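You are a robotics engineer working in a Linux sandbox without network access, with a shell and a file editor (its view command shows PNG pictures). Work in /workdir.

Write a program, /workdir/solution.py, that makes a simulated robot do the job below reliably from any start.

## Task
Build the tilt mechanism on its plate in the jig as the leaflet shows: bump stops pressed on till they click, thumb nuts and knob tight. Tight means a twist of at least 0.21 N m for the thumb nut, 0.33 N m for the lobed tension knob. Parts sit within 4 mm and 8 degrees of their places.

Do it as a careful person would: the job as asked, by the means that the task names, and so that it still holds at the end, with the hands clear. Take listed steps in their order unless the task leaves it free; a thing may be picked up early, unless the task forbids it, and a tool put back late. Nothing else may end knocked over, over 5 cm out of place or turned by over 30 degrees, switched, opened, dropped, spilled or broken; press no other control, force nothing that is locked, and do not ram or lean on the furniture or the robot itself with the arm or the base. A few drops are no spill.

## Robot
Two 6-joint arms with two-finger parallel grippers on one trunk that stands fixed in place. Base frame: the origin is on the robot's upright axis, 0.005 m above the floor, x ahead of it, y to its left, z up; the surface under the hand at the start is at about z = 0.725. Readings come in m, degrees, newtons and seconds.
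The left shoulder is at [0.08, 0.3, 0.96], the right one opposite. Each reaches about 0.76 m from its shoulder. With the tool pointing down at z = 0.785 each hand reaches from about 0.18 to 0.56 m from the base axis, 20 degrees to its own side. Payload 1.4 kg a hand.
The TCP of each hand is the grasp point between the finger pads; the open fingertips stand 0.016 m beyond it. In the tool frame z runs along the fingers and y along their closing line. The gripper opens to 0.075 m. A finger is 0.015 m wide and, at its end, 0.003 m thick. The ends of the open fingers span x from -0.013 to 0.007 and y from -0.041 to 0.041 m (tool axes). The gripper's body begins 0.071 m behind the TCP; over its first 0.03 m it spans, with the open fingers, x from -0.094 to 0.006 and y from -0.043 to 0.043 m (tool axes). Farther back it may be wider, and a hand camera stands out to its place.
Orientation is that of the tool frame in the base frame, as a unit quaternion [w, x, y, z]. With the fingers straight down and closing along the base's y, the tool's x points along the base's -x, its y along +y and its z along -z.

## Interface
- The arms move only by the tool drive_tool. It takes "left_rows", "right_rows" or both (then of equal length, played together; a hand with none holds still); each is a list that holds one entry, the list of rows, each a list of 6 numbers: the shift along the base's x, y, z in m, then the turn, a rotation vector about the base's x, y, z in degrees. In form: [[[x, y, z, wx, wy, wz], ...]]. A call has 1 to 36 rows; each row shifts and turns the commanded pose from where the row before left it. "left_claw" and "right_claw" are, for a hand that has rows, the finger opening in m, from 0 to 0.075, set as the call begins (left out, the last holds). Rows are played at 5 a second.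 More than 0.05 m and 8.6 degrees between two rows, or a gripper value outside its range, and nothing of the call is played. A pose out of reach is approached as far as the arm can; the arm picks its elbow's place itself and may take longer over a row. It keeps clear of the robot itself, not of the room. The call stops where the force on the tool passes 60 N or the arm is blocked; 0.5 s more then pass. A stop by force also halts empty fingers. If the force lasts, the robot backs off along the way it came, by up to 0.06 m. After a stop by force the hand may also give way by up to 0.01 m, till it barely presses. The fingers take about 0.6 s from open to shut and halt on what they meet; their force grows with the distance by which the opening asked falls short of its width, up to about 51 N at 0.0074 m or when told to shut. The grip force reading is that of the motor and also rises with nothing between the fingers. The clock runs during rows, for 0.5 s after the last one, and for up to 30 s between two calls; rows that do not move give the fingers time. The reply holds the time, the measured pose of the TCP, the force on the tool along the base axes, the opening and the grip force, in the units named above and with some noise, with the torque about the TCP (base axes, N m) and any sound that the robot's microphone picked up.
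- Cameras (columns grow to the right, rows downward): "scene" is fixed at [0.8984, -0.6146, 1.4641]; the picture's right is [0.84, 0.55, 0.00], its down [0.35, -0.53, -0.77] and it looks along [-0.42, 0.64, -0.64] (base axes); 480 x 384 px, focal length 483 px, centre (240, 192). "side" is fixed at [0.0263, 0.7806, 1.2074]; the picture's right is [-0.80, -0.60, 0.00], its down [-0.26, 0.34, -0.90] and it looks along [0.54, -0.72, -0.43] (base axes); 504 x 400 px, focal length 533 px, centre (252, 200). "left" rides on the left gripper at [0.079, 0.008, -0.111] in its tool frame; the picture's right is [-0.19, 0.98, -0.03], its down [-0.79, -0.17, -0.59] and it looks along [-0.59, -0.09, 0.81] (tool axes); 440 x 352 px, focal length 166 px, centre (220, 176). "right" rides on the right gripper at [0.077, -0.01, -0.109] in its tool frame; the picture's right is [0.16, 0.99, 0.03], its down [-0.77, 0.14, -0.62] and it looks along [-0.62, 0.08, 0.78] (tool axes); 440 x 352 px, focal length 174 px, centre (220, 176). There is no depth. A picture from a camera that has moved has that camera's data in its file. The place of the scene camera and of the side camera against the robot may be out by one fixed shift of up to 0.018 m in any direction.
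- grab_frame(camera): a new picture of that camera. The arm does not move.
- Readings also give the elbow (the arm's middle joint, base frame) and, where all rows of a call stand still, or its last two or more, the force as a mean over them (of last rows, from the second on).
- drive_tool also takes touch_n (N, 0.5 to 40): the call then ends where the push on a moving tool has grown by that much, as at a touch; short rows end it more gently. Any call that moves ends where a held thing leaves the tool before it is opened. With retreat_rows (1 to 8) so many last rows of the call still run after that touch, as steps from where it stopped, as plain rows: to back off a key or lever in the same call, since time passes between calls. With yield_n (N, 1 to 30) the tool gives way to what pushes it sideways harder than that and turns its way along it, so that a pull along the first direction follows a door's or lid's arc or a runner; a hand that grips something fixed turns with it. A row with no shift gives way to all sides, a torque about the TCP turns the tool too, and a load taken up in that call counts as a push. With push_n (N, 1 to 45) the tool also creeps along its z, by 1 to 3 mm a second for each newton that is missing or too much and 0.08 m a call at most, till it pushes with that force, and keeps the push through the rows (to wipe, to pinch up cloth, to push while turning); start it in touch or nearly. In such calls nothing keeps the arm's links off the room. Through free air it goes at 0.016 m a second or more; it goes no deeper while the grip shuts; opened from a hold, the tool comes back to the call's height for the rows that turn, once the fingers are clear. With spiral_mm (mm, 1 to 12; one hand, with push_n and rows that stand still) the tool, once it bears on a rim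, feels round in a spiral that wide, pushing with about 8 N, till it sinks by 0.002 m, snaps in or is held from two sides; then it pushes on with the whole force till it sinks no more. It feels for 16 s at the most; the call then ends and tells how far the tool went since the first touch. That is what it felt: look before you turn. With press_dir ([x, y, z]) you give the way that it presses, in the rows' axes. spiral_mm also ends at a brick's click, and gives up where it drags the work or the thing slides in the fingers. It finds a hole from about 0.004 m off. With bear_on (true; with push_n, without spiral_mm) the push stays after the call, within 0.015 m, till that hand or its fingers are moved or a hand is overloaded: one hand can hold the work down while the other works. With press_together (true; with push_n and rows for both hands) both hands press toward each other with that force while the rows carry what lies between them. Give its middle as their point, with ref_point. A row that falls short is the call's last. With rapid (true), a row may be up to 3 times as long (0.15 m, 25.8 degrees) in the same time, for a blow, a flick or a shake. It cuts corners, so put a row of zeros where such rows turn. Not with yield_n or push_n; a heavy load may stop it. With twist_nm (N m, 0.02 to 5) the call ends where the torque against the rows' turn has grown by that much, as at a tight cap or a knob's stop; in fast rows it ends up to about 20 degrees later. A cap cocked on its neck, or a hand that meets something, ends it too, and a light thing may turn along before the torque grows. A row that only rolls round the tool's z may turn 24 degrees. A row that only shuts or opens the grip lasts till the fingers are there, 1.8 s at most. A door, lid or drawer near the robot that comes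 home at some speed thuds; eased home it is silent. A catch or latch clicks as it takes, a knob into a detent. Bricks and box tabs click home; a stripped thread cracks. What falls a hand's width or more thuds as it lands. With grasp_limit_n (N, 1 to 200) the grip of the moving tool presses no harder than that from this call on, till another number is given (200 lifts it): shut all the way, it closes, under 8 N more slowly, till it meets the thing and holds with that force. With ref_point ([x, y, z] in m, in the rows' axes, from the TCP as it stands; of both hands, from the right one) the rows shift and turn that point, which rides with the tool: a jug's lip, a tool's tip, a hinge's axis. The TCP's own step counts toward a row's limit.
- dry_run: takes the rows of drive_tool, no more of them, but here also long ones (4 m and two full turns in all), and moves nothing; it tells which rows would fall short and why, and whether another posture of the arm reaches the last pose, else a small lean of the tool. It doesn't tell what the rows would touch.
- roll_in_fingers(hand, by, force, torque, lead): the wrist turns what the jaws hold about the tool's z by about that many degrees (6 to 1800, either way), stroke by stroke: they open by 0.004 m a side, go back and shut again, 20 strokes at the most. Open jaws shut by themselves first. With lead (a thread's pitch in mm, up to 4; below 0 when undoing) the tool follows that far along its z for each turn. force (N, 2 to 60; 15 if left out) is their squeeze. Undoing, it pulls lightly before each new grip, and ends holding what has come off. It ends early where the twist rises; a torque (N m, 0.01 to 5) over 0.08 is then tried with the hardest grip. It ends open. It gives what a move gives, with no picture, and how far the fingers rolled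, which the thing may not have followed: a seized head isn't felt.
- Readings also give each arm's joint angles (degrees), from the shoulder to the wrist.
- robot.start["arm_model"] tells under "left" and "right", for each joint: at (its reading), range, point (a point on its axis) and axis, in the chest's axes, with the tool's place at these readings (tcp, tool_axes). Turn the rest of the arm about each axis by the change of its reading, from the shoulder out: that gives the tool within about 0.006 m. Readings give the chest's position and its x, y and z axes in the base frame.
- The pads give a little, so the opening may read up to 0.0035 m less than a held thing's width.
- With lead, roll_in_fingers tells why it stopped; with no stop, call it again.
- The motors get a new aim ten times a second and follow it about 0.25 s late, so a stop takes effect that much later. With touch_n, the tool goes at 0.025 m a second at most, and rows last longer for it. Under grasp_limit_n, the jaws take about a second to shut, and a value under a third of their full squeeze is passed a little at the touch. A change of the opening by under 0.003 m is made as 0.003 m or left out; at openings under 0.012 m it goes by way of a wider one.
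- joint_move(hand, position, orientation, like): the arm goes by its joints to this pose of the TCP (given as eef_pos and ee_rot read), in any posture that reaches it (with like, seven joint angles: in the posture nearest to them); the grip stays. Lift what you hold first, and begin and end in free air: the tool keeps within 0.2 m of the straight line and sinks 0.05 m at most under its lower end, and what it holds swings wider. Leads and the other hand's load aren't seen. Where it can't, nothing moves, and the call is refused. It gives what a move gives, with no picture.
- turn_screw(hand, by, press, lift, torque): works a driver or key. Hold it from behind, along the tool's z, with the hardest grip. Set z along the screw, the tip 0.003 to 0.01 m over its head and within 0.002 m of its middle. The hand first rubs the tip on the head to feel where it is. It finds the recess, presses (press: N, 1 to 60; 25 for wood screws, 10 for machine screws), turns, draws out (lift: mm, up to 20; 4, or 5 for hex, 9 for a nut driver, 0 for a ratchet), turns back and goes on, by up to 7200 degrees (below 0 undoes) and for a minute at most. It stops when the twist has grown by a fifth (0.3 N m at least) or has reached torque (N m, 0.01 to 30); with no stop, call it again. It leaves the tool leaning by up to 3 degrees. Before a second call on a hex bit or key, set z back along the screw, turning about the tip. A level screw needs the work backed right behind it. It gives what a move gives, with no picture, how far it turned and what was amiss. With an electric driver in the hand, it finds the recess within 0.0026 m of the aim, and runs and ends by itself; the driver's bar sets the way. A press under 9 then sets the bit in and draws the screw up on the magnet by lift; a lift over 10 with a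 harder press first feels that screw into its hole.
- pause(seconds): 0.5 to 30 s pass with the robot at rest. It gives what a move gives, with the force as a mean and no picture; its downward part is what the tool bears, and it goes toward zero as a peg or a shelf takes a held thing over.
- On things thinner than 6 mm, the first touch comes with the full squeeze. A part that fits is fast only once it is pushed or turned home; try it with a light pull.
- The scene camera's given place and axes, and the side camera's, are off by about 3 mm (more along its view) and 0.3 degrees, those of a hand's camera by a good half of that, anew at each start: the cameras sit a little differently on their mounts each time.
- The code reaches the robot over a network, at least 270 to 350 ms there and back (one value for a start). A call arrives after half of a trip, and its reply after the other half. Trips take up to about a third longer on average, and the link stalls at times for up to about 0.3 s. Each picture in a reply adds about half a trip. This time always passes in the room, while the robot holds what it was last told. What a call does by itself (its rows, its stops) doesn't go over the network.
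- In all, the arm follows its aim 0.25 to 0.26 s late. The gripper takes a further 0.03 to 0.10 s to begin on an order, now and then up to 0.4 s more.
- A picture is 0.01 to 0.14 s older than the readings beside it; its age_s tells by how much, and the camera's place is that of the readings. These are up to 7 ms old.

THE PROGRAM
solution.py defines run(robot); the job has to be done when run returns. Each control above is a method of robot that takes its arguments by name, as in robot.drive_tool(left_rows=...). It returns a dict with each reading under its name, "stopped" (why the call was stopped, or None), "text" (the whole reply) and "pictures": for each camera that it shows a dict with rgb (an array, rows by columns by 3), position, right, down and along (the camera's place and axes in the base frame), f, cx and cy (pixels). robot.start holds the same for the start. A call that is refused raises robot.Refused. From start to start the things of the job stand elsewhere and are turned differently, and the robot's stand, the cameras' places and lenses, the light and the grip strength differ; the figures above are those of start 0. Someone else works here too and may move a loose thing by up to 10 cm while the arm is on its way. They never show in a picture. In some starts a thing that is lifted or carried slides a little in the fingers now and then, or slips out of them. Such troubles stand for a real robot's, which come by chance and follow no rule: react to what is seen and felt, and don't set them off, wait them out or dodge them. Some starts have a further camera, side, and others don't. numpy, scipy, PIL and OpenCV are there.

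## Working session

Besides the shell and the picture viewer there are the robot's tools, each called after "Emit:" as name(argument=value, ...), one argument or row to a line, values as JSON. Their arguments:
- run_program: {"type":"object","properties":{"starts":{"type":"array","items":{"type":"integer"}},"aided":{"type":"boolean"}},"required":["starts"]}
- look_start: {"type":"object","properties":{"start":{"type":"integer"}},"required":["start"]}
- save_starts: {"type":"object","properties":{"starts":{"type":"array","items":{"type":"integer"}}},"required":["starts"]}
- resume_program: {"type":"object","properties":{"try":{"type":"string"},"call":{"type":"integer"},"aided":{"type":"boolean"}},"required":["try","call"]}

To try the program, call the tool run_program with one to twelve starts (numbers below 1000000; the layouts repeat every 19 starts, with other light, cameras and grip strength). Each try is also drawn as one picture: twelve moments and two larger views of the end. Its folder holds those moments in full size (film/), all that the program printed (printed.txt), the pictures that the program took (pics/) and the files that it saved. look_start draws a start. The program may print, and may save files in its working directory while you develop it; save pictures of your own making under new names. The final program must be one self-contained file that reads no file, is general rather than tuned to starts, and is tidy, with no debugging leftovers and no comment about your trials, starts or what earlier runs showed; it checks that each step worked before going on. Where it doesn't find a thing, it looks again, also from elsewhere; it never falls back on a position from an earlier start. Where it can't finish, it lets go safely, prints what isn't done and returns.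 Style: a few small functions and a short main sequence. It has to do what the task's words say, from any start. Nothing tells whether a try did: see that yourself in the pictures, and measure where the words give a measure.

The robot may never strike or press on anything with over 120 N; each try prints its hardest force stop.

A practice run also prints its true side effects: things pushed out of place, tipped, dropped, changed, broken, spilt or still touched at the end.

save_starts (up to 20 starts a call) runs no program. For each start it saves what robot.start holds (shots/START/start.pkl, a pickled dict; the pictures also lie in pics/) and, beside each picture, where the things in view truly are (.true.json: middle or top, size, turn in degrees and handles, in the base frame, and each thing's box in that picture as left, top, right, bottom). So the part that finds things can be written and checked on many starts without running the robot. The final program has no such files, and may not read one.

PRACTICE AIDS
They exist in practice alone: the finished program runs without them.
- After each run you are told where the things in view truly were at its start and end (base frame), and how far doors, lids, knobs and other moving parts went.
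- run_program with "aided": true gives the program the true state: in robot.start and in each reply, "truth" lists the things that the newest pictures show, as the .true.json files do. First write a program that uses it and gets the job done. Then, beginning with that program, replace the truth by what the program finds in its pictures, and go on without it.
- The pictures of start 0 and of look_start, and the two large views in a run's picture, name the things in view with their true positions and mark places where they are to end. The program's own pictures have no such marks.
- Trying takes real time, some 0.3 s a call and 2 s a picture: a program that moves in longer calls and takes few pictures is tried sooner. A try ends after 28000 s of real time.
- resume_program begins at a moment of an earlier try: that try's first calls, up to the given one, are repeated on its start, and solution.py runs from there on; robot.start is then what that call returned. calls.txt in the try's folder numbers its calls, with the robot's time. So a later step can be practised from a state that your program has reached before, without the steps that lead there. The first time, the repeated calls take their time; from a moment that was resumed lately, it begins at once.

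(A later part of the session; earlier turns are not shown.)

```bash
cd /workdir; ls runs/019_start31 runs/019_start31/film; dev/lg 019_start31 54 130 | cut -c1-190 | head -130
```

```text
runs/019_start31:
calls.pkl
calls.txt
ck_survey.pkl
film
film.png
log.txt
pics
printed.txt
solution.py
views.pkl

runs/019_start31/film:
00_0s.png
01_26s.png
02_61s.png
03_114s.png
04_149s.png
05_212s.png
06_272s.png
07_414s.png
08_517s.png
09_625s.png
10_795s.png
11_841s.png
 54 83 jig [529.28 32.95 741.58 4.64 0.93]
 54 83 found rod[26.1 355 20.3] t4 h1 s1.03
 54 83 found pin[-40.3 296.7 18.9] t0 h-0 s0.83
 54 83 found cover[9.8 -283.7 26.6] t0 h-5 s0.81
 54 83 found knob[197.2 -250.5 5.6] t6 h57 s0.87
 54 83 found disc[90.2 -235.4 10.1] t2 h0 s1.68
 54 83 found spring[158.6 95.9 19.3] t2 h0 s0.67
 54 83 found stop[-90.9 165.4 8] t90 h46 s0.78
 54 83 found stop[-23.6 247.7 7.9] t91 h78 s0.75
 54 83 found nut[-144.2 -56.1 -5.9] t1 h-5 s0.79
 54 83 found nut[-145.2 17 -5.5] t0 h1 s0.79
 54 83 found nut[-144.7 -381.9 -6] t3 h-0 s0.76
 54 83 found nut[-84.1 -239.2 6.2] t1 h-1 s0.72
 54 83 found spring[-117 191.2 7.8] t1 h-1 s0.59
 54 83 found bush[-32.6 172.5 11.2] t1 h5 s0.64
 54 83 found bush[-134.3 91.9 -1.5] t1 h117 s0.46
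 54 83 found sleeve[130.2 272.5 15.2] t0 h0 s1.04
 54 83 found sleeve[107.7 100 15.3] t0 h1 s0.96
 54 83 found sleeve[115.5 198.4 15.5] t0 h3 s0.96
 54 83 found sleeve[189.7 297.1 3] t1 h-4 s0.87
 54 83 > draw_jig_near 
 54 83 > clear_lane 
 54 83 > move_part nut[-144.2 -56.1 -5.9] t1 h-5 s0.79
 54 83 < plan (Way(right c0.0 w22 at[-144 -56 7] lean-0 hd12 ->[-95 -320 0] t1) False)
 54 83 > take Way(right c0.0 w22 at[-144 -56 7] lean-0 hd12 ->[-95 -320 0] t1) nut[-144.2 -56.1 -5.9] t1 h-5 s0.79
 55 114 r glide 14r [-144.6 -59.4 46.1] err [-0.5 -3.4 -0.6 0 0.1 -0.4] F [-1 -1 1] gap 33.9 
 56 114 look 107 [-0.25 -0.32 -1.03 -0.21 0.11 0.02]
 56 114 < locate (0.78 [-144.1 -56.4 -12.4] t1.1)
 57 118 r glide 10r [-144.3 -54.5 13.5] err [-0.3 1.9 0.8 0.2 -0.2 0.2] F [-3 -2 2] gap 33.9 
 58 118 look 100 [-0.17 0.74 -0.3 -0.06 0.03 0.02]
 59 121 r glide 7r [-143.7 -55.4 6.3] err [0.3 1 -0.4 0.1 0 0.2] F [6 4 -2] gap 33.9 
 60 123 r go 5r [-143.9 -56.4 6.2] err [0.1 -0.1 -0.6 0 0.3 0.1] F [0 1 -0] gap 19.5 
 61 123 look 79 [-0.77 0.82 -0.27 -0.06 0.04 0.08]
 61 123 hold moved [-1.6 0 0 -0.1 0.3 0]
 62 126 r glide 11r [-141.9 -54.4 32.5] err [2.8 1.3 1.7 0.2 -0.3 0] F [1 0 -1] gap 19.5 part [-140.6 -54.1 14.2] t1.0 
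 62 126 > set_aside Way(right c0.0 w22 at[-144 -56 7] lean-0 hd12 ->[-95 -320 0] t1)
 63 130 r glide 15r [-95.8 -320.8 35.1] err [0.6 -0.2 1.7 0.2 -0.2 0] F [0 0 0] gap 19.5 part [-94.5 -320.1 16.8] t0.7 
 64 130 look 221 [-0.31 0.37 -0.05 0 0.01 0.11]
 64 130 hold moved [0.1 -0.1 0.3 -0.1 1.1 0]
 65 133 r glide 7r [-98 -319.6 21.7] err [-1.3 1.1 -1 0 0.4 0.1] F [2 1 0] gap 19.5 part [-96.6 -318.9 3.1] t1.3 
 66 135 r go 5r [-97.2 -320.6 17.8] err [-0.5 0.1 1.6 0 0 0] F [1 -1 1] gap 19.5 part [-95.7 -319.9 -0.8] t0.9 
 66 135 > let_go right 22
 67 136 r go 1r [-97.2 -320.6 17.8] err [0 0 1 0 0 -0] F [0 1 1] gap 19.5 
 68 138 r go 3r [-97.6 -320.2 17.7] err [-0.4 0.5 0.9 0.2 -0.1 0] F [3 0 2] gap 30.2 
 69 140 r land 9r [-98.6 -321.8 40.5] err [-1.4 -1.3 -2.3 -0.1 0.2 -0.3] F [1 0 0] gap 30.2 
 70 141 r go 1r [-99.9 -320.2 55] err [-2.7 0.4 -2.8 -0.1 0.4 0] F [9 1 -2] gap 46.3 
 71 141 look 183 [-0.32 -0.2 -0.45 -0.03 0.09 -0.02]
 71 141 < locate (0.79 [-96.6 -320.1 0] t1.1)
 71 141 < move_part True
 71 141 > move_part nut[-145.2 17 -5.5] t0 h1 s0.79
 71 141 < plan (Way(right c0.1 w22 at[-145 17 7] lean-0 hd-228 ->[-95 -155 0] t0) False)
 71 141 > take Way(right c0.1 w22 at[-145 17 7] lean-0 hd-228 ->[-95 -155 0] t0) nut[-145.2 17 -5.5] t0 h1 s0.79
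 72 149 r glide 23r [-144.3 17.4 45.8] err [0.9 0.4 -1.2 0 0 -0.2] F [-2 -3 0] gap 34.5 
 73 149 look 92 [-0.95 0.98 -0.77 -0.01 0.1 0.02]
 73 149 < locate (0.75 [-144.9 16.9 -12.1] t0.2)
 74 153 r glide 10r [-145.3 14.9 10.9] err [-0.5 -2 -2 -0.3 0.2 0] F [1 2 -0] gap 34.5 
 75 153 look 84 [-0.96 0.24 -0.16 -0.05 0.04 0.13]
 76 156 r glide 7r [-145.2 16.8 7.5] err [-0.5 0 0.5 -0.1 -0.1 0] F [-4 -8 1] gap 34.5 
 77 158 r go 5r [-144 16.2 8.5] err [0.6 -0.5 1.5 0 -0.1 -0.2] F [0 0 1] gap 20.6 
 78 158 look 84 [0.06 0.01 0.11 -0.01 0.01 -0.02]
 78 158 hold moved [0.1 -0.1 0.1 0 1 0]
 79 161 r glide 11r [-143.1 13.6 34.3] err [0.8 -2.6 0.8 -0.1 0 -0.1] F [-7 -8 0] gap 20.6 part [-143.6 14.2 14] t1.9 
 79 161 > set_aside Way(right c0.1 w22 at[-145 17 7] lean-0 hd-228 ->[-95 -155 0] t0)
 80 168 r glide 29r [-95.1 -154.2 34.3] err [1.3 0.2 -1 -0.1 0 0.1] F [3 1 -1] gap 20.6 part [-93.7 -154.8 14] t0.4 
 81 168 look 146 [-0.75 0.7 -0.36 -0.15 0.06 0.09]
 81 168 hold moved [-0.1 -0.1 0 0 0.5 0]
 82 171 r glide 7r [-96.4 -153.8 24.6] err [0.2 0.5 0.2 0.2 -0.1 -0.1] F [1 0 -0] gap 20.6 part [-94.8 -154.5 4.3] t0.6 
 83 173 r go 5r [-95.8 -153.2 21.2] err [0.8 1.1 3.4 0.2 -0.2 0] F [0 0 1] gap 20.6 part [-94.1 -153.8 0.9] t0.7 
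 83 173 > let_go right 22
 84 174 r go 1r [-95.8 -153.1 21.5] err [0.1 0.1 1.2 0 0 0] F [0 0 -0] gap 20.6 
 85 175 r go 3r [-95.8 -153.1 21.4] err [-0.1 0.1 1.1 0 0 0] F [0 0 0] gap 30.2 
 86 178 r land 9r [-96.9 -151 46.1] err [-1.1 2.2 -0.1 0.2 0 0.4] F [-2 -2 2] gap 30.2 
 87 179 r go 1r [-96.4 -151.9 58.8] err [-0.6 1.2 -2.4 0 0.2 0.1] F [8 4 -2] gap 46.3 
 88 179 look 145 [-0.31 0.49 -0.4 -0.1 0.06 -0.01]
 88 179 < locate (0.79 [-94.1 -154 -0.2] t1.3)
 88 179 < move_part True
 88 179 > move_part nut[-144.7 -381.9 -6] t3 h-0 s0.76
 88 179 < plan (Way(right c0.4 w22 at[-145 -382 7] lean-0 hd-12 ->[-95 -380 0] t3) False)
 88 179 > take Way(right c0.4 w22 at[-145 -382 7] lean-0 hd-12 ->[-95 -380 0] t3) nut[-144.7 -381.9 -6] t3 h-0 s0.76
 89 185 r glide 14r [-145.2 -383.2 46.6] err [-0.6 -1.2 -0.1 0.1 -0.2 -0.2] F [0 0 -0] gap 39.8 
 90 185 look 82 [0.25 -0.63 -0.2 0.01 0.05 -0.12]
 90 185 < locate (0.79 [-145 -381.8 -12] t0.7)
 91 189 r glide 10r [-145 -379.7 14.4] err [-0.2 2.2 1.7 0.1 0 0] F [0 0 0] gap 39.8 
 92 189 look 68 [0.39 -0.21 -0.07 0.04 0.04 0.05]
 93 191 r glide 7r [-143.5 -381.8 7.6] err [1.4 0.2 0.9 0 -0.1 0.1] F [0 0 -0] gap 39.8 
 94 194 r glide 7r [-144.9 -382.1 6] err [0 -0.1 -0.7 0 -0.1 0] F [1 1 0] gap 39.8 
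 95 196 r go 5r [-145 -381.7 6] err [-0.1 0.2 -0.7 0 0 0] F [-1 0 -1] gap 19.2 
 96 196 look 65 [0.1 0.23 -0.07 0.03 0.03 0.04]
 96 196 hold moved [-0.1 0.1 0 0 0.7 0]
 97 199 r glide 11r [-144.1 -382.4 32] err [0.9 -1.1 1.1 -0.2 -0.2 0] F [6 0 -1] gap 19.2 part [-144 -382.4 14.2] t1.3 
 97 199 > set_aside Way(right c0.4 w22 at[-145 -382 7] lean-0 hd-12 ->[-95 -380 0] t3)
 98 202 r glide 9r [-93.7 -377.8 31.4] err [1.7 2.5 -1.6 0 0.1 0.2] F [1 0 0] gap 19.2 part [-93.4 -377.2 13.7] t2.5 
 99 202 look 53 [0.17 -0.23 -0.09 0.01 0.03 0.03]
 99 202 hold moved [0 -0.1 0.5 0 0.5 0]
 100 205 r glide 7r [-94.9 -379.9 22.8] err [0.6 0.3 0.3 0 0 0.1] F [4 0 -0] gap 19.2 part [-94.5 -379.4 4.5] t2.5 
 101 207 r go 5r [-95.1 -380.1 18.5] err [0.4 0 2.5 0 0 0.1] F [0 0 0] gap 19.2 part [-94.7 -379.7 0.3] t2.5 
 101 207 > let_go right 22
 102 208 r go 1r [-95.2 -380.9 19.6] err [-0.1 -0.7 2.1 0 0 -0.1] F [6 0 -2] gap 19.2 
 103 210 r go 3r [-94.9 -380 18.8] err [0.2 0.2 1.3 0 0 0.1] F [0 1 0] gap 30.0 
 104 212 r land 9r [-98.4 -379.9 42.2] err [-3.3 0.3 -1.2 0.1 0.2 0] F [-2 0 0] gap 30.0 
 105 214 r go 1r [-98 -380.7 55.8] err [-2.9 -0.5 -2.7 0.2 0.5 0] F [1 0 -1] gap 46.1 
 106 214 look 68 [-0.04 0.64 -0.51 -0.02 0.07 0.02]
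 106 214 < locate (0.79 [-95 -379.5 0] t1.1)
 106 214 < move_part True
 106 214 > move_part bush[-134.3 91.9 -1.5] t1 h117 s0.46
 106 214 < plan (Way(left c1.8 w12 at[-134 92 16] lean-0 hd27 ->[-80 220 0] t1) False)
 106 214 > take Way(left c1.8 w12 at[-134 92 16] lean-0 hd27 ->[-80 220 0] t1) bush[-134.3 91.9 -1.5] t1 h117 s0.46
 107 219 r cross 9r [-320 -472.2 204.4] err [0.2 1.8 0.2 0.2 0 -0.1] F [3 -1 -0] gap 46.1 
 108 223 l glide 18r [-135.3 92.8 55] err [-0.9 0.9 -0.8 0 0.3 -0.1] F [1 0 -1] gap 19.8 
 109 223 look 167 [-0.63 0.44 -0.12 0.19 0.15 0.07]
 109 223 < locate (0.69 [-133.5 91.9 -12.6] t1.6)
 110 227 l glide 10r [-130.1 89.9 26.5] err [3.7 -2.1 4.7 -0.6 -0.5 0.2] F [5 -2 0] gap 19.8 
 111 227 look 169 [-0.58 -0.44 0.36 0.06 0.04 -0.06]
 112 230 l glide 7r [-130.4 87.8 26.1] err [3.3 -4.1 10.3 -0.5 -0.3 0.1] F [4 0 4] gap 19.8 
 113 232 l glide 7r [-134.4 90.9 16.5] err [-0.6 -1 0.7 -0.1 0 -0.1] F [1 0 2] gap 19.8 
 114 234 l glide 7r [-132.5 90.5 16.3] err [1.2 -1.4 0.5 -0.5 -0.3 0] F [2 -1 3] gap 19.8 
 115 236 l go 5r [-133.9 91.4 16.4] err [-0.2 -0.5 0.6 -0.1 0 0] F [0 0 1] gap 0.0 
 116 238 l go 3r [-133.4 91.5 16.4] err [0.2 -0.4 0.5 -0.2 -0.1 0] F [-1 1 2] gap 20.4 
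 116 238 ! FAILED take the saddle bush is not between the fingers
 116 238 < move_part True
 116 238 > move_part bush[-133.7 91.9 -1.9] t2 h118 s0.69
 116 238 < plan (Way(left c2.7 w12 at[-136 91 16] lean-20 hd-152 ->[-80 220 1] t2) False)
 116 238 > take Way(left c2.7 w12 at[-136 91 16] lean-20 hd-152 ->[-80 220 1] t2) bush[-133.7 91.9 -1.9] t2 h118 s0.69
 117 240 l cross 1r [-138.6 94.8 31.9] err [-4.8 3 -8.6 0.4 0.9 0.1] F [4 -2 -2] gap 20.4 
 118 247 l glide 32r [-137.8 93.3 51.3] err [-1.5 2.5 -4.4 0.6 0.2 0.1] F [1 -1 -1] gap 20.4 
 119 247 look 109 [-0.79 -0.05 -0.65 -0.01 0.1 -0.1]
 119 247 < locate (0.51 [-137.1 91.8 -0.1] t86.1)
 119 247 ! FAILED find_under the saddle bush lies otherwise than thought
 119 247 ! FAILED take the saddle bush lies otherwise than thought
 119 247 < move_part True
```

```bash
cd /workdir; W=150 dev/lg 019_start31 119 460 'look|cross|glide|go [0-9]|land|hold moved|let_go|< move_part|> take|> set_aside' | head -110; sed -n 1,12p runs/019_start31/printed.txt | cut -c1-300
```

```text
 119 247 < locate (0.51 [-137.1 91.8 -0.1] t86.1)
 119 247 ! FAILED find_under the saddle bush lies otherwise than thought
 119 247 ! FAILED take the saddle bush lies otherwise than thought
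 119 247 > move_part stop[-90.9 165.4 8] t90 h46 s0.78
 119 247 < plan (Way(left c6.1 w16 at[-89 168 20] lean-20 hd46 ->[-98 234 2] t16) False)
 121 257 < locate (0.04 [-100.4 169.8 8] t90.0)
 121 257 ! FAILED find_under the bump stop is not where it was
 121 257 ! FAILED take the bump stop is not where it was
 121 257 > survey 
 174 340 jig [530.14 34.24 740.97 4.78 0.93]
 174 340 found rod[26.4 355 20.4] t3 h1 s1.11
 174 340 found pin[-40.8 296.5 18.9] t1 h0 s0.78
 174 340 found cover[9.9 -283.5 26.5] t0 h-5 s0.82
 174 340 found knob[197.4 -250.4 5.5] t6 h-2 s0.84
 174 340 found disc[90.2 -235.3 10.4] t2 h-1 s1.67
 174 340 found spring[158.6 95.9 19.6] t2 h-12 s0.66
 174 340 found stop[-27.1 247.8 7.7] t90 h79 s0.72
 174 340 found stop[-44.9 208.5 8.1] t88 h47 s0.68
 174 340 found nut[-93.7 -154.1 6.1] t1 h5 s0.76
 174 340 found nut[-94.6 -379.6 6.4] t2 h7 s0.74
 174 340 found nut[-84.1 -238.9 6.2] t1 h1 s0.73
 174 340 found nut[-96.4 -320 6.5] t2 h0 s0.71
 174 340 found spring[-117.4 191.2 7.2] t0 h2 s0.61
 174 340 found bush[-32.6 172.6 11.3] t0 h5 s0.65
 174 340 found bush[-135.4 80.4 -6.2] t90 h116 s0.61
 174 340 found sleeve[130 272.5 15.4] t0 h-2 s1.05
 174 340 found sleeve[107.9 99.9 15.1] t0 h4 s0.99
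 174 340 found sleeve[115.6 198.3 15.3] t0 h3 s0.96
 174 340 found sleeve[189.9 297.1 2.8] t1 h-3 s0.85
 174 340 > move_part stop[-27.1 247.8 7.7] t90 h79 s0.72
 174 340 < plan (Way(left c5.6 w16 at[-26 254 18] lean44 hd-101 ->[-96 143 1] t10) False)
 177 373 < locate (0.50 [-29.5 238.4 8.1] t89.6)
 194 405 < locate (0.60 [-94.9 140.7 -0.1] t0.3)
 194 405 > move_part stop[-44.9 208.5 8.1] t88 h47 s0.68
 194 405 < plan (Way(left c5.4 w16 at[-42 211 20] lean-24 hd47 ->[-97 234 1] t10) False)
 196 414 < locate (0.71 [-52.4 200.5 8.1] t86.2)
 213 446 < locate (0.68 [-95.3 234.9 -0.3] t0.4)
 213 446 > move_part bush[-135.4 80.4 -6.2] t90 h116 s0.61
 213 446 < plan (Way(left c7.9 w22 at[-141 80 6] lean50 hd6 ->[-84 371 12] t90) False)
 215 454 < locate (0.60 [-128.1 70.4 -6.8] t90.8)
 230 483 < locate (0.68 [-103.2 373.1 11.9] t86.6)
 230 483 > slide_jig ([398 0 0])
 236 501 > drag_jig Way(left c2.0 w8 at[-3 -30 69] lean28 hd-36) [398 0 740.4] t0.0 0
 260 538 > survey 
 426 795 ! FAILED survey the jig is not to be found
 426 795 > return_jig 
 426 795 > slide_jig ((511.28 32.95 4.64))
 431 809 > drag_jig Way(left c2.2 w8 at[-3 -30 69] lean32 hd-36) [511.3 32.9 740.3] t0.0 0
```

View /workdir/runs/019_start31/film.png

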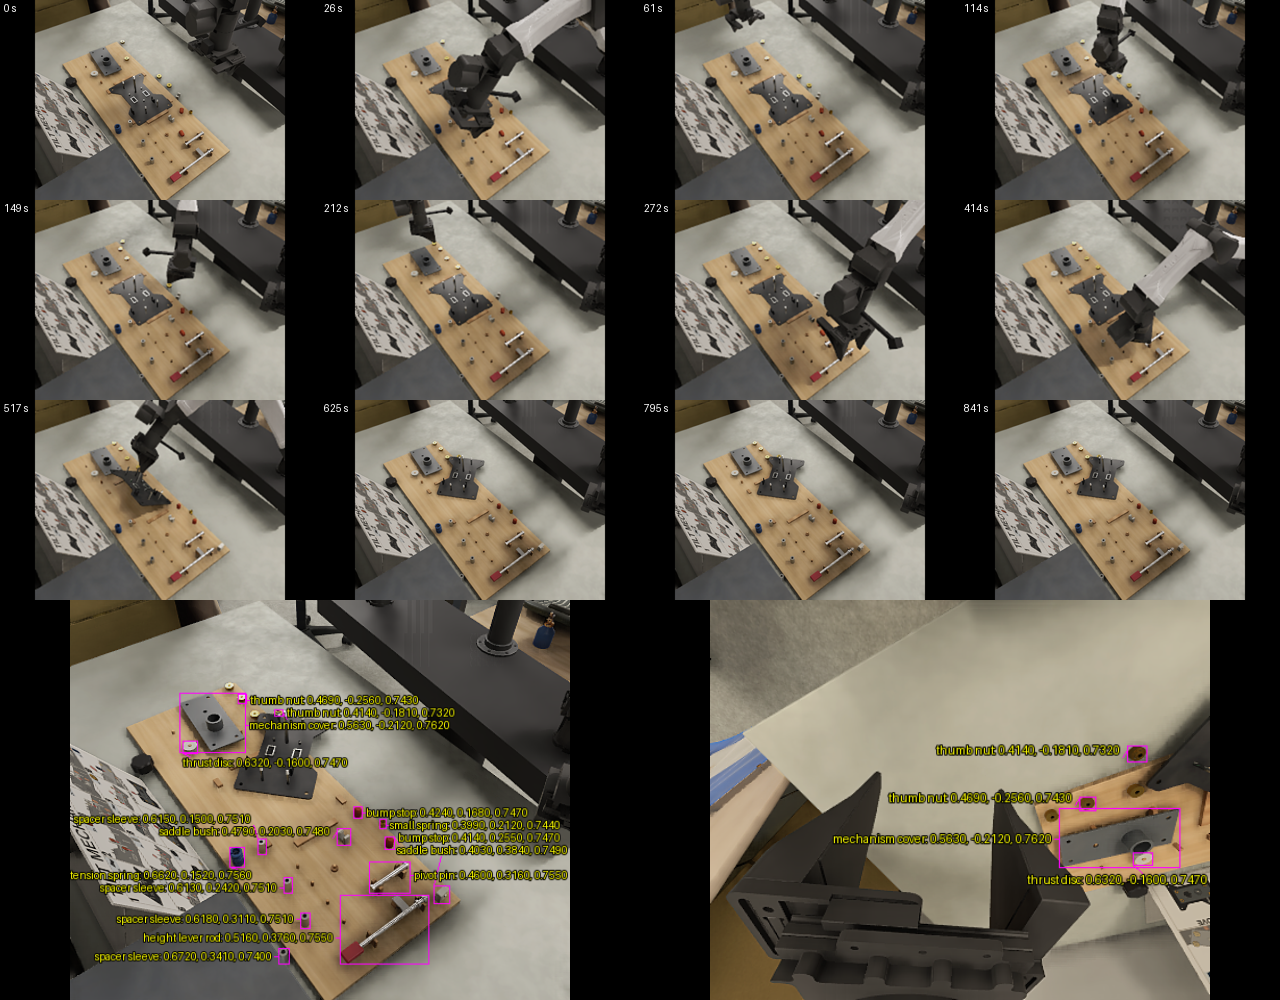

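```bash
cd /workdir; W=170 dev/lg 019_start31 230 262; for s in 20 23 24 53; do echo == $s; n=$(grep -m1 '> drag_jig' runs/019_start$s/log.txt | awk '{print $1}'); W=130 dev/lg 019_start$s $n $((n+14)) 'look' | head -10; done
```

```text
 230 483 look 47 [0.03 0.09 0.07 0 -0.02 0.11]
 230 483 < locate (0.68 [-103.2 373.1 11.9] t86.6)
 230 483 < move_part True
 230 483 > slide_jig ([398 0 0])
 231 491 l glide 28r [-1.5 -30.4 120.6] err [1.5 -0.6 1.5 0.1 0.1 -0.2] F [10 -5 0] gap 32.2 
 232 491 look 168 [-0.19 -0.52 -0.42 0.1 0.03 -0.05]
 233 494 l glide 11r [-1.6 -27.8 71.9] err [1.4 2 2.8 -0.1 -0.1 -0.1] F [-3 2 1] gap 32.2 
 234 497 l glide 7r [-5 -28.9 65.3] err [-2 0.9 -3.7 0.1 0.2 0] F [1 -1 0] gap 32.2 
 235 499 l glide 7r [-1.2 -30 72.6] err [1.8 -0.2 3.6 -0.1 -0.2 0] F [1 -1 0] gap 32.2 
 236 501 l go 4r [-3.4 -29.5 68.2] err [-0.4 0.2 -0.9 -0.2 -0.3 0] F [-2 1 -1] gap 7.3 
 236 501 > drag_jig Way(left c2.0 w8 at[-3 -30 69] lean28 hd-36) [398 0 740.4] t0.0 0
 237 504 l go 12r [-12.7 -31.8 74.2] err [39.2 6.9 5.1 -1.5 -6.3 2.2] F [9 -1 -3] gap 7.5 
 238 504 look 99 [-9.86 -3.74 -0.67 0.15 -0.1 3.09]
 239 508 l go 11r [-24.8 -28.1 84.9] err [66.6 17.1 15.8 -0.1 -11.5 5] F [13 1 -4] gap 7.5 
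 240 508 look 45 [-19.51 -4.52 0.19 -0.12 0 3.78]
 241 511 l go 9r [-37.8 -25.4 92.7] err [80.7 31.2 23.6 1.9 -14.1 7.1] F [14 3 -2] gap 7.5 
 242 511 look 46 [-4.97 5.45 0.71 -0.1 -0.13 -1.18]
 243 514 l go 8r [-44.9 -25.1 99.2] err [89.6 38 30.1 3.2 -15.9 8.7] F [13 6 -0] gap 7.7 
 244 514 look 41 [-14.03 -7.97 0.63 -0.13 -0.09 3.16]
 245 517 l go 7r [-51.7 -26.5 103.4] err [91.3 42.8 34.4 3.7 -16.5 9.5] F [11 8 1] gap 8.0 
 246 517 look 38 [-9.39 -4.07 -0.05 -0.06 0.05 1.49]
 247 519 l go 5r [-52.2 -20.3 103.5] err [92.1 52.3 34.4 5 -16 10] F [10 11 2] gap 7.7 
 248 519 look 28 [-15.43 -10.88 0.01 0.01 -0.04 2.27]
 249 522 l go 7r [-61.4 -33.9 101.9] err [82.2 52.8 32.9 5.6 -14.5 10.2] F [8 8 3] gap 7.7 
 250 522 look 26 [5.36 1.33 -0.73 0.12 0.11 0.11]
 251 524 l go 5r [-122 -82.8 73.5] err [11.9 1.6 4.5 0.8 -3.4 0.2] F [1 -1 2] gap 7.5 
 252 524 look 13 [-21.02 4.78 -0.89 0.1 0.19 3.85]
 253 527 l go 8r [-52.2 -25.6 74.9] err [8 -11.5 5.9 -2 -2.4 -0.3] F [1 -3 -0] gap 7.5 
 254 527 look 20 [1.86 7.17 0 -0.03 0.02 6.58]
 255 530 l go 6r [-19.5 -37.1 75.7] err [-16.5 -7.3 6.6 -1 2.3 -0.2] F [-8 4 4] gap 7.5 
 255 530 > let_go left 24
 256 532 l go 5r [-20.1 -38.7 76.8] err [-0.6 -1.6 2.1 -0.2 -0.1 -0.1] F [0 0 -2] gap 7.5 
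 257 534 l go 3r [-20.3 -38.5 76.5] err [-0.7 -1.4 1.8 -0.2 -0.1 -0.2] F [0 -1 -0] gap 32.2 
 258 537 l land 9r [-20.3 -35.5 98.3] err [-0.8 1.6 -2.4 0.1 0 0] F [-2 2 -0] gap 32.2 
 259 538 l go 1r [-21.4 -34.9 107] err [-1.9 2.2 -8.7 0.3 0.6 0.1] F [-2 2 -3] gap 48.4 
 260 538 look 11 [-6.99 21.13 0.28 0.01 -0.05 4.16]
 260 538 > survey 
== 20
 150 320 r go 4r [-3.5 -34.4 69.1] err [-0.2 -0.6 0 0 0.1 0] F [0 1 -0] gap 7.2 
 150 320 > drag_jig Way(right c2.0 w8 at[-3 -34 69] lean28 hd24) [398 0 743.3] t0.0 0
 151 323 r go 12r [-27 -36.1 72.1] err [26.1 -0.1 3 1.4 -4.9 -1.5] F [8 3 -5] gap 7.2 
 153 327 r go 12r [-53.1 -38.9 70.8] err [26.3 -2.8 1.7 1.3 -4.8 -2.7] F [8 1 -5] gap 7.2 
 155 331 r go 12r [-59.5 -39.6 69.4] err [20.3 -3.5 0.4 0.9 -3.1 -2.6] F [5 0 -3] gap 7.7 
 157 334 r go 9r [-32.5 -35.2 70.8] err [21.5 0.2 1.7 1.1 -3.8 -1.8] F [6 0 -5] gap 7.2 
 159 336 r go 3r [-2.2 -35.5 68.6] err [1.3 -2 -0.4 0.3 -1.1 -0.7] F [-2 -1 -2] gap 7.2 
 159 336 > let_go right 24
 160 337 r go 1r [-1.2 -36.2 68.7] err [0.9 -0.7 1.1 0 -0.2 -0.4] F [2 0 4] gap 7.2 
 161 339 r go 3r [-3.2 -36.2 67.4] err [-1.1 -0.7 -0.3 0.1 -0.2 -0.4] F [0 0 1] gap 31.9 
== 23
 153 338 r go 4r [-1.8 -33.6 70.8] err [0.4 0 1.3 0 0 -0.1] F [-2 -1 0] gap 7.5 
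 153 338 > drag_jig Way(right c1.8 w8 at[-2 -34 70] lean20 hd36) [398 0 744.4] t0.0 0
 154 342 r go 13r [-12.1 -31.8 76.6] err [40.4 5.8 7.1 2.3 -7.7 -0.6] F [10 2 -4] gap 7.5 
 156 346 r go 12r [-56.6 -39.9 72.5] err [35.8 4.1 3 2.5 -5.6 -2.3] F [8 1 -4] gap 7.5 
 158 350 r go 12r [-58.4 -40.2 71.3] err [28.7 10.3 1.8 2.6 -4.8 -1.1] F [8 2 -4] gap 7.5 
 160 352 r go 3r [-4.9 -35.7 72.1] err [30.3 16.5 2.6 3.4 -5.6 -0.1] F [7 2 -6] gap 7.5 
 162 354 r go 3r [-10.8 -38.7 70.7] err [26.4 16 1.2 3.4 -4.9 -0.3] F [7 3 -4] gap 7.5 
 164 356 r go 5r [0 -34.1 71] err [2.2 -0.5 1.5 0 -0.6 -0.3] F [-3 -3 0] gap 7.5 
 164 356 > let_go right 24
 165 357 r go 1r [1.1 -34.6 71.3] err [1.1 -0.5 1.3 -0.2 -0.1 -0.1] F [-2 -2 1] gap 7.5 
== 24
 133 296 l go 4r [-2.5 -30.3 70.6] err [0 0.5 1 0 0 -0.2] F [1 -1 -1] gap 7.6 
 133 296 > drag_jig Way(left c1.8 w8 at[-2 -31 70] lean20 hd-24) [398 0 745.1] t0.0 0
 134 300 l go 13r [-23.1 -45.2 71.1] err [24.7 7.3 1.6 -0.8 -3.1 2.7] F [7 1 -1] gap 7.6 
 136 304 l go 13r [-50.4 -54.5 70.9] err [22.8 2.6 1.4 -0.9 -3.4 2.6] F [6 -1 0] gap 7.6 
 138 308 l go 9r [-27.6 -39.8 70.8] err [25.1 2.6 1.3 -1.2 -3.5 2.7] F [6 0 0] gap 7.6 
 140 310 l go 5r [-0.6 -28.7 70.4] err [1.9 2.2 0.9 -0.2 -0.8 1.9] F [-4 3 -2] gap 7.6 
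 140 310 > let_go left 24
 141 311 l go 1r [-0.2 -28.2 70.5] err [0.4 0.5 1.1 0.1 0 0.1] F [1 0 0] gap 7.6 
 142 313 l go 3r [-0.4 -28.4 70.5] err [0.2 0.3 1.1 0.1 0 0.1] F [-1 2 0] gap 32.5 
 143 315 l land 9r [-0.4 -30.1 94.4] err [0.2 -1.4 -1 -0.1 0 0.2] F [1 -2 -1] gap 32.5 
== 53
 99 223 r go 4r [-2.5 -33.3 68.4] err [0.7 0.2 -0.9 0 0 0.4] F [4 2 0] gap 7.5 
 99 223 > drag_jig Way(right c1.9 w8 at[-3 -33 69] lean24 hd24) [398 0 731.4] t0.0 0
 100 226 r go 13r [-13.1 -31.7 74.7] err [40.5 4.6 5.4 2.2 -8.1 -1.3] F [11 4 -6] gap 7.5 
 102 230 r go 12r [-61.2 -40.8 71.5] err [32.2 1.3 2.2 1.7 -5.6 -2.3] F [9 3 -4] gap 7.5 
 104 234 r go 12r [-43.7 -35.8 77.9] err [41.8 0.4 8.6 1 -8.1 -2.8] F [9 2 -6] gap 7.2 
 106 238 r go 9r [-41.3 -34.1 78.4] err [41.8 -0.5 9.1 0.8 -7.9 -3.4] F [8 1 -4] gap 7.5 
 108 240 r go 3r [-14.2 -34.5 79.1] err [42.2 -1.3 9.8 0.6 -8 -3.4] F [7 0 -4] gap 7.5 
 110 242 r go 3r [-13.9 -34.3 79.3] err [42.5 -1.8 10 0.6 -8 -3.5] F [7 -2 -5] gap 7.5 
 112 244 r go 3r [-13.9 -34.2 79.4] err [42.9 -2.2 10.1 0.6 -8 -3.5] F [9 0 -4] gap 7.5 
```

View /workdir/runs/019_start31/film/08_517s.png

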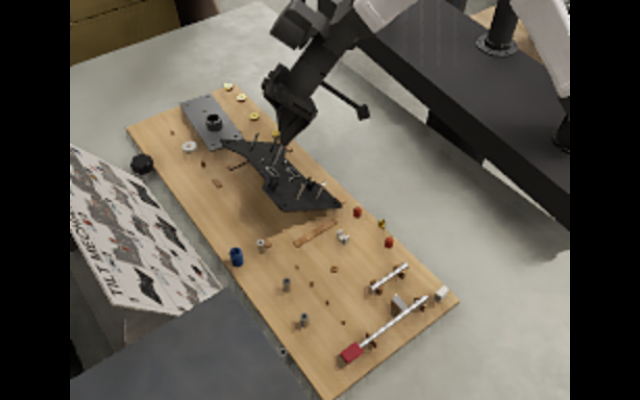

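```bash
cd /workdir; W=170 dev/lg 019_start52 255 312 | head -90; sed -n '/^def pressing/,/^def /p' src/a_geometry.py; grep -n "^GIVE\|^STICTION" src/a_geometry.py
```

```text
 257 513 jig [393.01 -3.66 736.88 1.85 0.97]
 257 513 found rod[27.4 353.6 19.2] t2 h-0 s1.15
 257 513 found pin[-39.5 296.4 20] t1 h-1 s0.67
 257 513 found cover[9.6 -249.9 27.5] t0 h178 s0.77
 257 513 found knob[-103.4 -176.6 15.6] t1 h15 s0.91
 257 513 found disc[89.6 -234.8 10.5] t0 h1 s1.51
 257 513 found spring[128.6 -129.8 19.9] t2 h0 s0.75
 257 513 found stop[-80.4 159.7 11] t0 h-8 s0.78
 257 513 found stop[-94.6 221.7 11.5] t4 h5 s0.77
 257 513 found nut[-95.7 -4.5 5.4] t1 h-0 s0.84
 257 513 found nut[-118.2 -74.8 6.1] t1 h5 s0.84
 257 513 found nut[-74.1 -377.1 6.9] t1 h3 s0.81
 257 513 found nut[-87.3 -266.8 6.4] t1 h4 s0.79
 257 513 found spring[170.9 293.5 6.9] t0 h-0 s0.42
 257 513 found bush[-149.8 53 -6.2] t91 h177 s0.74
 257 513 found bush[4.8 204.4 11.3] t1 h99 s0.52
 257 513 found sleeve[-3.8 158.2 15.2] t0 h2 s1.03
 257 513 found sleeve[120.1 -28.5 15.5] t0 h-4 s1.02
 257 513 found sleeve[56.9 236.4 15.3] t0 h-1 s1.01
 257 513 found sleeve[157.9 168.4 14.7] t1 h3 s0.96
 257 513 > fit Seat(bump stop [30 -32 4])
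 257 513 > move_part stop[-80.4 159.7 11] t0 h-8 s0.78 Seat(bump stop [30 -32 4])
 257 513 < plan (Way(left c0.7 w16 at[-81 159 19] lean4 hd24 ->[30 -32 4] t0) True)
 257 513 > take Way(left c0.7 w16 at[-81 159 19] lean4 hd24 ->[30 -32 4] t0) stop[-80.4 159.7 11] t0 h-8 s0.78
 258 541 l glide 11r [-80.6 160.9 59.7] err [0.3 1.4 0.2 0 0 0.3] F [0 -1 1] gap 40.2 
 259 541 look 145 [-0.52 0.29 -0.11 0.03 0.05 0.1]
 259 541 < locate (0.67 [-80.6 159.7 0] t0.6)
 260 544 l glide 10r [-80.6 159.5 24.8] err [0.4 0 -0.7 0.3 -0.1 0.1] F [-1 -2 2] gap 40.2 
 261 544 look 144 [-0.4 -0.07 -0.11 0.02 0.02 -0.09]
 262 547 l glide 7r [-80.3 158.9 19.9] err [0.7 -0.7 0.4 0.1 -0.1 -0.2] F [0 0 1] gap 40.2 
 263 549 l go 5r [-80.5 159.4 19.6] err [0.4 -0.2 0.1 0.1 -0.1 -0.2] F [1 -1 -0] gap 11.4 
 264 549 look 141 [0.15 -0.05 0.06 0 -0.01 0.08]
 264 549 hold moved [0 0 0.1 0 -0.7 0]
 265 552 l glide 11r [-81.4 159.5 45] err [-1.1 0 0.3 0.1 0.1 0] F [2 -2 -3] gap 11.4 part [-81.4 159.5 25.4] t0.1 
 265 552 > insert Way(left c0.7 w16 at[-81 159 19] lean4 hd24 ->[30 -32 4] t0) Seat(bump stop [30 -32 4])
 265 552 > slide_on left Seat(bump stop [30 -32 4]) [30 -32 4] t0.0
 266 556 l glide 15r [31.7 -31 44] err [1.8 1 -1.6 -0.3 0 0] F [1 -2 0] gap 14.8 part [31.8 -31.1 24.4] t0.3 
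 267 556 look 135 [-1.11 -0.13 -1.38 0.07 0.02 -0.23]
 267 556 hold moved [0.1 0.1 0.4 0.1 0 0]
 268 559 l glide 7r [30.3 -31.9 39.8] err [0.3 0.2 1.8 0 -0.2 0] F [-5 4 0] gap 14.8 part [30.4 -31.8 19.8] t0.2 
 269 562 l glide 7r [28.5 -31.7 35.4] err [-1.5 0.4 -2.6 0.2 0.2 0] F [4 -4 -1] gap 14.8 part [28.4 -31.6 15.4] t0.3 
 270 564 l glide 7r [29.7 -32.4 35.8] err [-0.3 -0.3 -2.2 0.2 -0.1 0.2] F [9 -7 -2] gap 14.8 part [29.8 -32.2 15.8] t0.2 
 271 566 l land 8r [30.2 -32.7 33.3] err [0.2 -0.7 0.8 0 -0.1 -0.1] F [6 -5 -1] gap 14.8 part [30.2 -32.7 13.3] t0.1 
 272 569 l press6/0 7r [30.5 -30.1 25.3] err [0.4 1.9 -7.3 0.3 0.2 0.1] F [-9 10 1] gap 14.8 part [30.5 -29.9 5.3] t0.3 
 272 569 > push_down left Seat(bump stop [30 -32 4]) [30 -32 4] t0.0 [30 -32.1 24] t176.0
 272 569 > lower left [30 -32 4] t0.0 [30 -32.1 24] t176.0 -1.50
 273 571 l land 6r [29.6 -32.6 25.2] err [-0.4 -0.5 2.7 0.1 -0.2 -0.1] F [-7 6 0] gap 14.8 part [29.7 -32.4 5.2] t0.2 
 274 573 l press10/0 9r [29.7 -32.6 24.1] err [-0.3 -0.5 1.5 0.1 0.1 -0.2] F [7 -6 2] gap 14.8 part [29.7 -32.4 4.1] t0.2 heard: snap
 274 573 < push_down True
 274 573 > let_go left 16
 275 574 l go 1r [29.9 -32.5 24.1] err [0.2 0 1 0.1 0.1 0] F [-6 7 1] gap 14.8 
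 276 576 l go 3r [29.4 -32.4 22.3] err [-0.4 0.2 -0.8 0.1 0 0] F [-1 2 1] gap 24.1 
 277 579 l land 9r [29.7 -33.7 48.8] err [0 -1.2 -0.3 0 -0.2 -0.1] F [3 -3 -0] gap 24.1 
 278 580 l go 1r [27.9 -31.8 59] err [-1.9 0.8 -5.1 0.3 0.2 -0.1] F [0 0 -1] gap 39.8 
 279 580 look 138 [-0.82 -0.07 -0.97 0.07 0 -0.1]
 279 580 < move_part True
 279 580 FITTED Seat(bump stop [30 -32 4]) seen 0.09 [-0.9 0.3 1.1 1.7 4.4 -0.4]
 279 580 > fit Seat(bump stop [-30 -32 4])
 279 580 > move_part stop[-94.6 221.7 11.5] t4 h5 s0.77 Seat(bump stop [-30 -32 4])
 279 580 < plan (Way(left c0.8 w16 at[-95 222 20] lean4 hd-84 ->[-30 -32 4] t0) True)
 279 580 > take Way(left c0.8 w16 at[-95 222 20] lean4 hd-84 ->[-30 -32 4] t0) stop[-94.6 221.7 11.5] t4 h5 s0.77
 280 583 l cross 3r [30.1 -34.3 128.9] err [1.2 -0.2 3.8 -0.2 -0.7 -0.3] F [-3 5 -0] gap 39.8 
 281 588 l glide 20r [-94.3 221.7 60.6] err [-0.1 -0.6 0.3 0 0.3 -0.1] F [0 1 -2] gap 39.8 
 282 588 look 108 [-1.12 -0.24 0.15 0.06 -0.05 -0.05]
 282 588 < locate (0.66 [-95 218.6 1.3] t0.5)
 283 591 l glide 10r [-93 217.8 26.3] err [2 -1.5 0.3 -0.1 -0.1 0.2] F [0 0 0] gap 39.8 
 284 591 look 65 [-0.3 -0.12 0.18 -0.01 -0.08 0.07]
 285 594 l glide 7r [-94.5 219.3 19.7] err [0.6 -0.3 -0.3 0 -0.1 -0.1] F [1 0 -3] gap 39.8 
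 286 596 l go 5r [-94.2 219.7 20.1] err [0.8 0.1 0.2 0 0.1 0.1] F [0 0 0] gap 11.4 
 287 596 look 85 [-0.26 0.64 0.15 0.02 -0.07 -0.08]
 287 596 hold moved [-0.7 0 0.1 0 -1.2 0]
 288 600 l glide 11r [-92.7 219.6 45.5] err [1.7 -0.3 0.2 -0.1 -0.2 0.2] F [-3 2 1] gap 11.4 part [-92.5 218.4 27.3] t0.7 
 288 600 > insert Way(left c0.8 w16 at[-95 222 20] lean4 hd-84 ->[-30 -32 4] t0) Seat(bump stop [-30 -32 4])
 288 600 > slide_on left Seat(bump stop [-30 -32 4]) [-30 -32 4] t0.0
 289 605 l glide 21r [-29.2 -32.5 45.6] err [0.1 -1.2 1.4 -0.2 0 -0.1] F [-1 2 1] gap 11.4 part [-29.9 -33.3 27.4] t0.2 
 290 605 look 111 [0.36 -0.17 -0.74 0.02 0.09 -0.31]
 290 605 hold moved [-0.2 0 0.2 0 -0.7 0]
 291 608 l glide 7r [-30.5 -29.3 34.2] err [-1.2 2 -2.2 0.1 0.1 0] F [0 0 0] gap 11.4 part [-31.2 -29.9 15.8] t0.2 
 292 610 l glide 7r [-29.5 -31.1 37.2] err [-0.1 0.2 0.8 -0.1 0.1 0.1] F [0 1 -1] gap 11.4 part [-30.2 -31.8 18.8] t0.2 
 293 612 l land 8r [-28 -33 33.9] err [1.4 -1.7 3 0.1 -0.4 0] F [3 -4 -1] gap 11.4 part [-28.5 -33.7 15.5] t0.4 
 294 615 l press6/0 7r [-28.2 -32.1 33.1] err [1.1 -0.8 2.1 0 -0.2 0.1] F [0 1 2] gap 11.4 part [-28.8 -32.8 14.7] t0.2 
 295 617 l press10/0 9r [-28.4 -31.9 33] err [0.9 -0.6 2 0.1 -0.2 0] F [-2 4 2] gap 11.4 part [-29 -32.6 14.6] t0.2 
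 296 619 l go 3r [-30.2 -29 36.5] err [-0.8 2.3 -4.9 0.9 0.3 -0.2] F [0 0 -0] gap 11.4 part [-30.9 -29.4 18.1] t0.9 
 297 621 l glide 7r [-29.7 -30.9 35.4] err [-0.3 0.4 -1 0.2 0.1 -0.2] F [3 -3 -0] gap 11.4 part [-30.3 -31.6 17] t0.2 
 298 624 l land 8r [-28.7 -32 34.1] err [0.7 -0.7 3.2 -0.1 -0.4 0.1] F [2 -2 2] gap 11.4 part [-29.2 -32.7 15.7] t0.4 
 299 632 l press6/3 36r [-30.2 -34.4 33.4] err [-0.9 -3.1 2.5 -0.4 -0.5 -0.3] F [2 -3 2] gap 11.4 part [-30.7 -35.2 15] t0.6 
 300 634 l press10/0 9r [-29.3 -33.2 33.3] err [0.1 -1.9 2.4 -0.2 -0.3 0.1] F [-1 -1 4] gap 11.4 part [-29.8 -34 15] t0.4 
 301 636 l go 3r [-30.9 -29 35.9] err [-1.5 2.3 -5.5 0.6 0.3 0.1] F [0 0 -1] gap 11.4 part [-31.6 -29.5 17.5] t0.7 
 302 638 l glide 7r [-28.4 -32.5 37.3] err [1 -1.2 0.9 0 -0.3 0.1] F [5 -6 -2] gap 11.4 part [-28.9 -33.2 18.9] t0.3 
 303 640 l glide 7r [-31 -30.5 34.8] err [-1.7 0.8 -1.6 0.2 0.2 -0.3] F [-6 7 2] gap 11.4 part [-31.7 -31.1 16.4] t0.3 
def pressing(side, angles):
    """How far the aim must lead each joint for the tool to press straight down with one newton."""
    poses = link_poses(side, angles)
    arms = place_of(poses[-1]) - np.r_[[SHOULDER[side]], place_of(poses[:-1])]
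    return GIVE * np.einsum("nij,nj,ni->n", poses[:, :3, :3], JOINT_AXES, np.cross(Z, arms)) / 1000


def line(side, start, goal):
102:GIVE = np.array([0.72, 0.72, 0.72, 5.3, 5.3, 5.3])  # how far each joint yields to one N m
103:STICTION = np.array([0.3, 0.6, 0.45, 0.38, 0.38, 0.38])  # how far the aim must lead a joint to break it loose
```

```bash
cd /workdir; W=150 dev/lg 019_start52 54 200 'look|cross|glide|go [0-9]|land|hold moved|let_go|< move_part|> take|> set_aside' | grep -E "stop|locate|FAILED|plan" | head -40; sed -n '/^STOP/,/^BUSH/p' src/e_parts.py | head; dev/cr 019_start52 h 30 6 259 261 264 282 284 287 290 1360
```

```text
 54 85 found stop[-136.2 184.8 1.5] t1 h3 s0.76
 54 85 found stop[-63.8 146.8 7.9] t90 h161 s0.72
 54 85 > move_part stop[-136.2 184.8 1.5] t1 h3 s0.76
 54 85 < plan (Way(left c0.0 w16 at[-136 185 10] lean-4 hd0 ->[-95 220 0] t1) False)
 57 118 < locate (0.65 [-134.6 185 -11.7] t1.9)
 73 147 < locate (0.66 [-93.8 219.5 0.2] t1.4)
 73 147 < plan (Way(left c0.3 w22 at[-141 -37 6] lean-4 hd-156 ->[-95 -5 0] t1) False)
 75 156 < locate (0.71 [-141.6 -36.8 -12.5] t1.6)
 92 186 < locate (0.70 [-95.9 -5.2 0.2] t0.2)
 92 186 < plan (Way(right c1.0 w12 at[-137 76 11] lean16 hd-230 ->[-95 -320 0] t0) False)
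 95 200 < locate (0.56 [-139.2 78.6 -12.7] t0.5)
 102 214 ! FAILED take the saddle bush is not between the fingers
 102 214 < plan (Way(right c1.1 w12 at[-139 78 13] lean-4 hd-50 ->[-95 -320 0] t1) False)
 105 224 < locate (0.43 [-147.4 75.7 -12] t1.2)
 105 224 ! FAILED find_under the saddle bush lies otherwise than thought
 105 224 ! FAILED take the saddle bush lies otherwise than thought
 105 224 < plan (Way(right c0.4 w24 at[-148 76 12] lean-1 hd33 ->[-95 -320 0] t1) False)
 107 231 < locate (0.58 [-132.3 80.9 -5.7] t91.0)
 107 231 ! FAILED find_under the saddle bush lies otherwise than thought
 107 231 ! FAILED take the saddle bush lies otherwise than thought
 162 348 < locate (0.26 [-139 62 -6.9] t90.4)
 162 348 found stop[-95.6 220 14.5] t1 h-2 s0.79
 162 348 found stop[-64.7 143.2 8] t91 h160 s0.71
 162 348 > move_part stop[-64.7 143.2 8] t91 h160 s0.71
 162 348 < plan (Way(left c3.5 w16 at[-71 146 17] lean50 hd-20 ->[-81 160 1] t5) False)
 164 354 < locate (0.61 [-54.9 140.1 7.8] t89.1)
 179 383 < locate (0.52 [-80.5 158.8 -0.1] t0.2)
STOP = Kind("bump stop", RED, 0.5, Shape([loft(circle(), (16, 0), (16, 17), (10, 21))], [drum(6.6, 0, 21)[:1]]),
            [(None, 11 * Z, 16), (Z, 10.5 * Z, 21)], SPINS, [[np.eye(4), ON_HEAD], SPINS @ ON_SIDE])
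BUSH = Kind("saddle bush", WHITE, 0.45, Shape([carry(turn(Z, 90) @ turn(X, 90), loft(SADDLE, (1, -6), (1, 6)))]),
```

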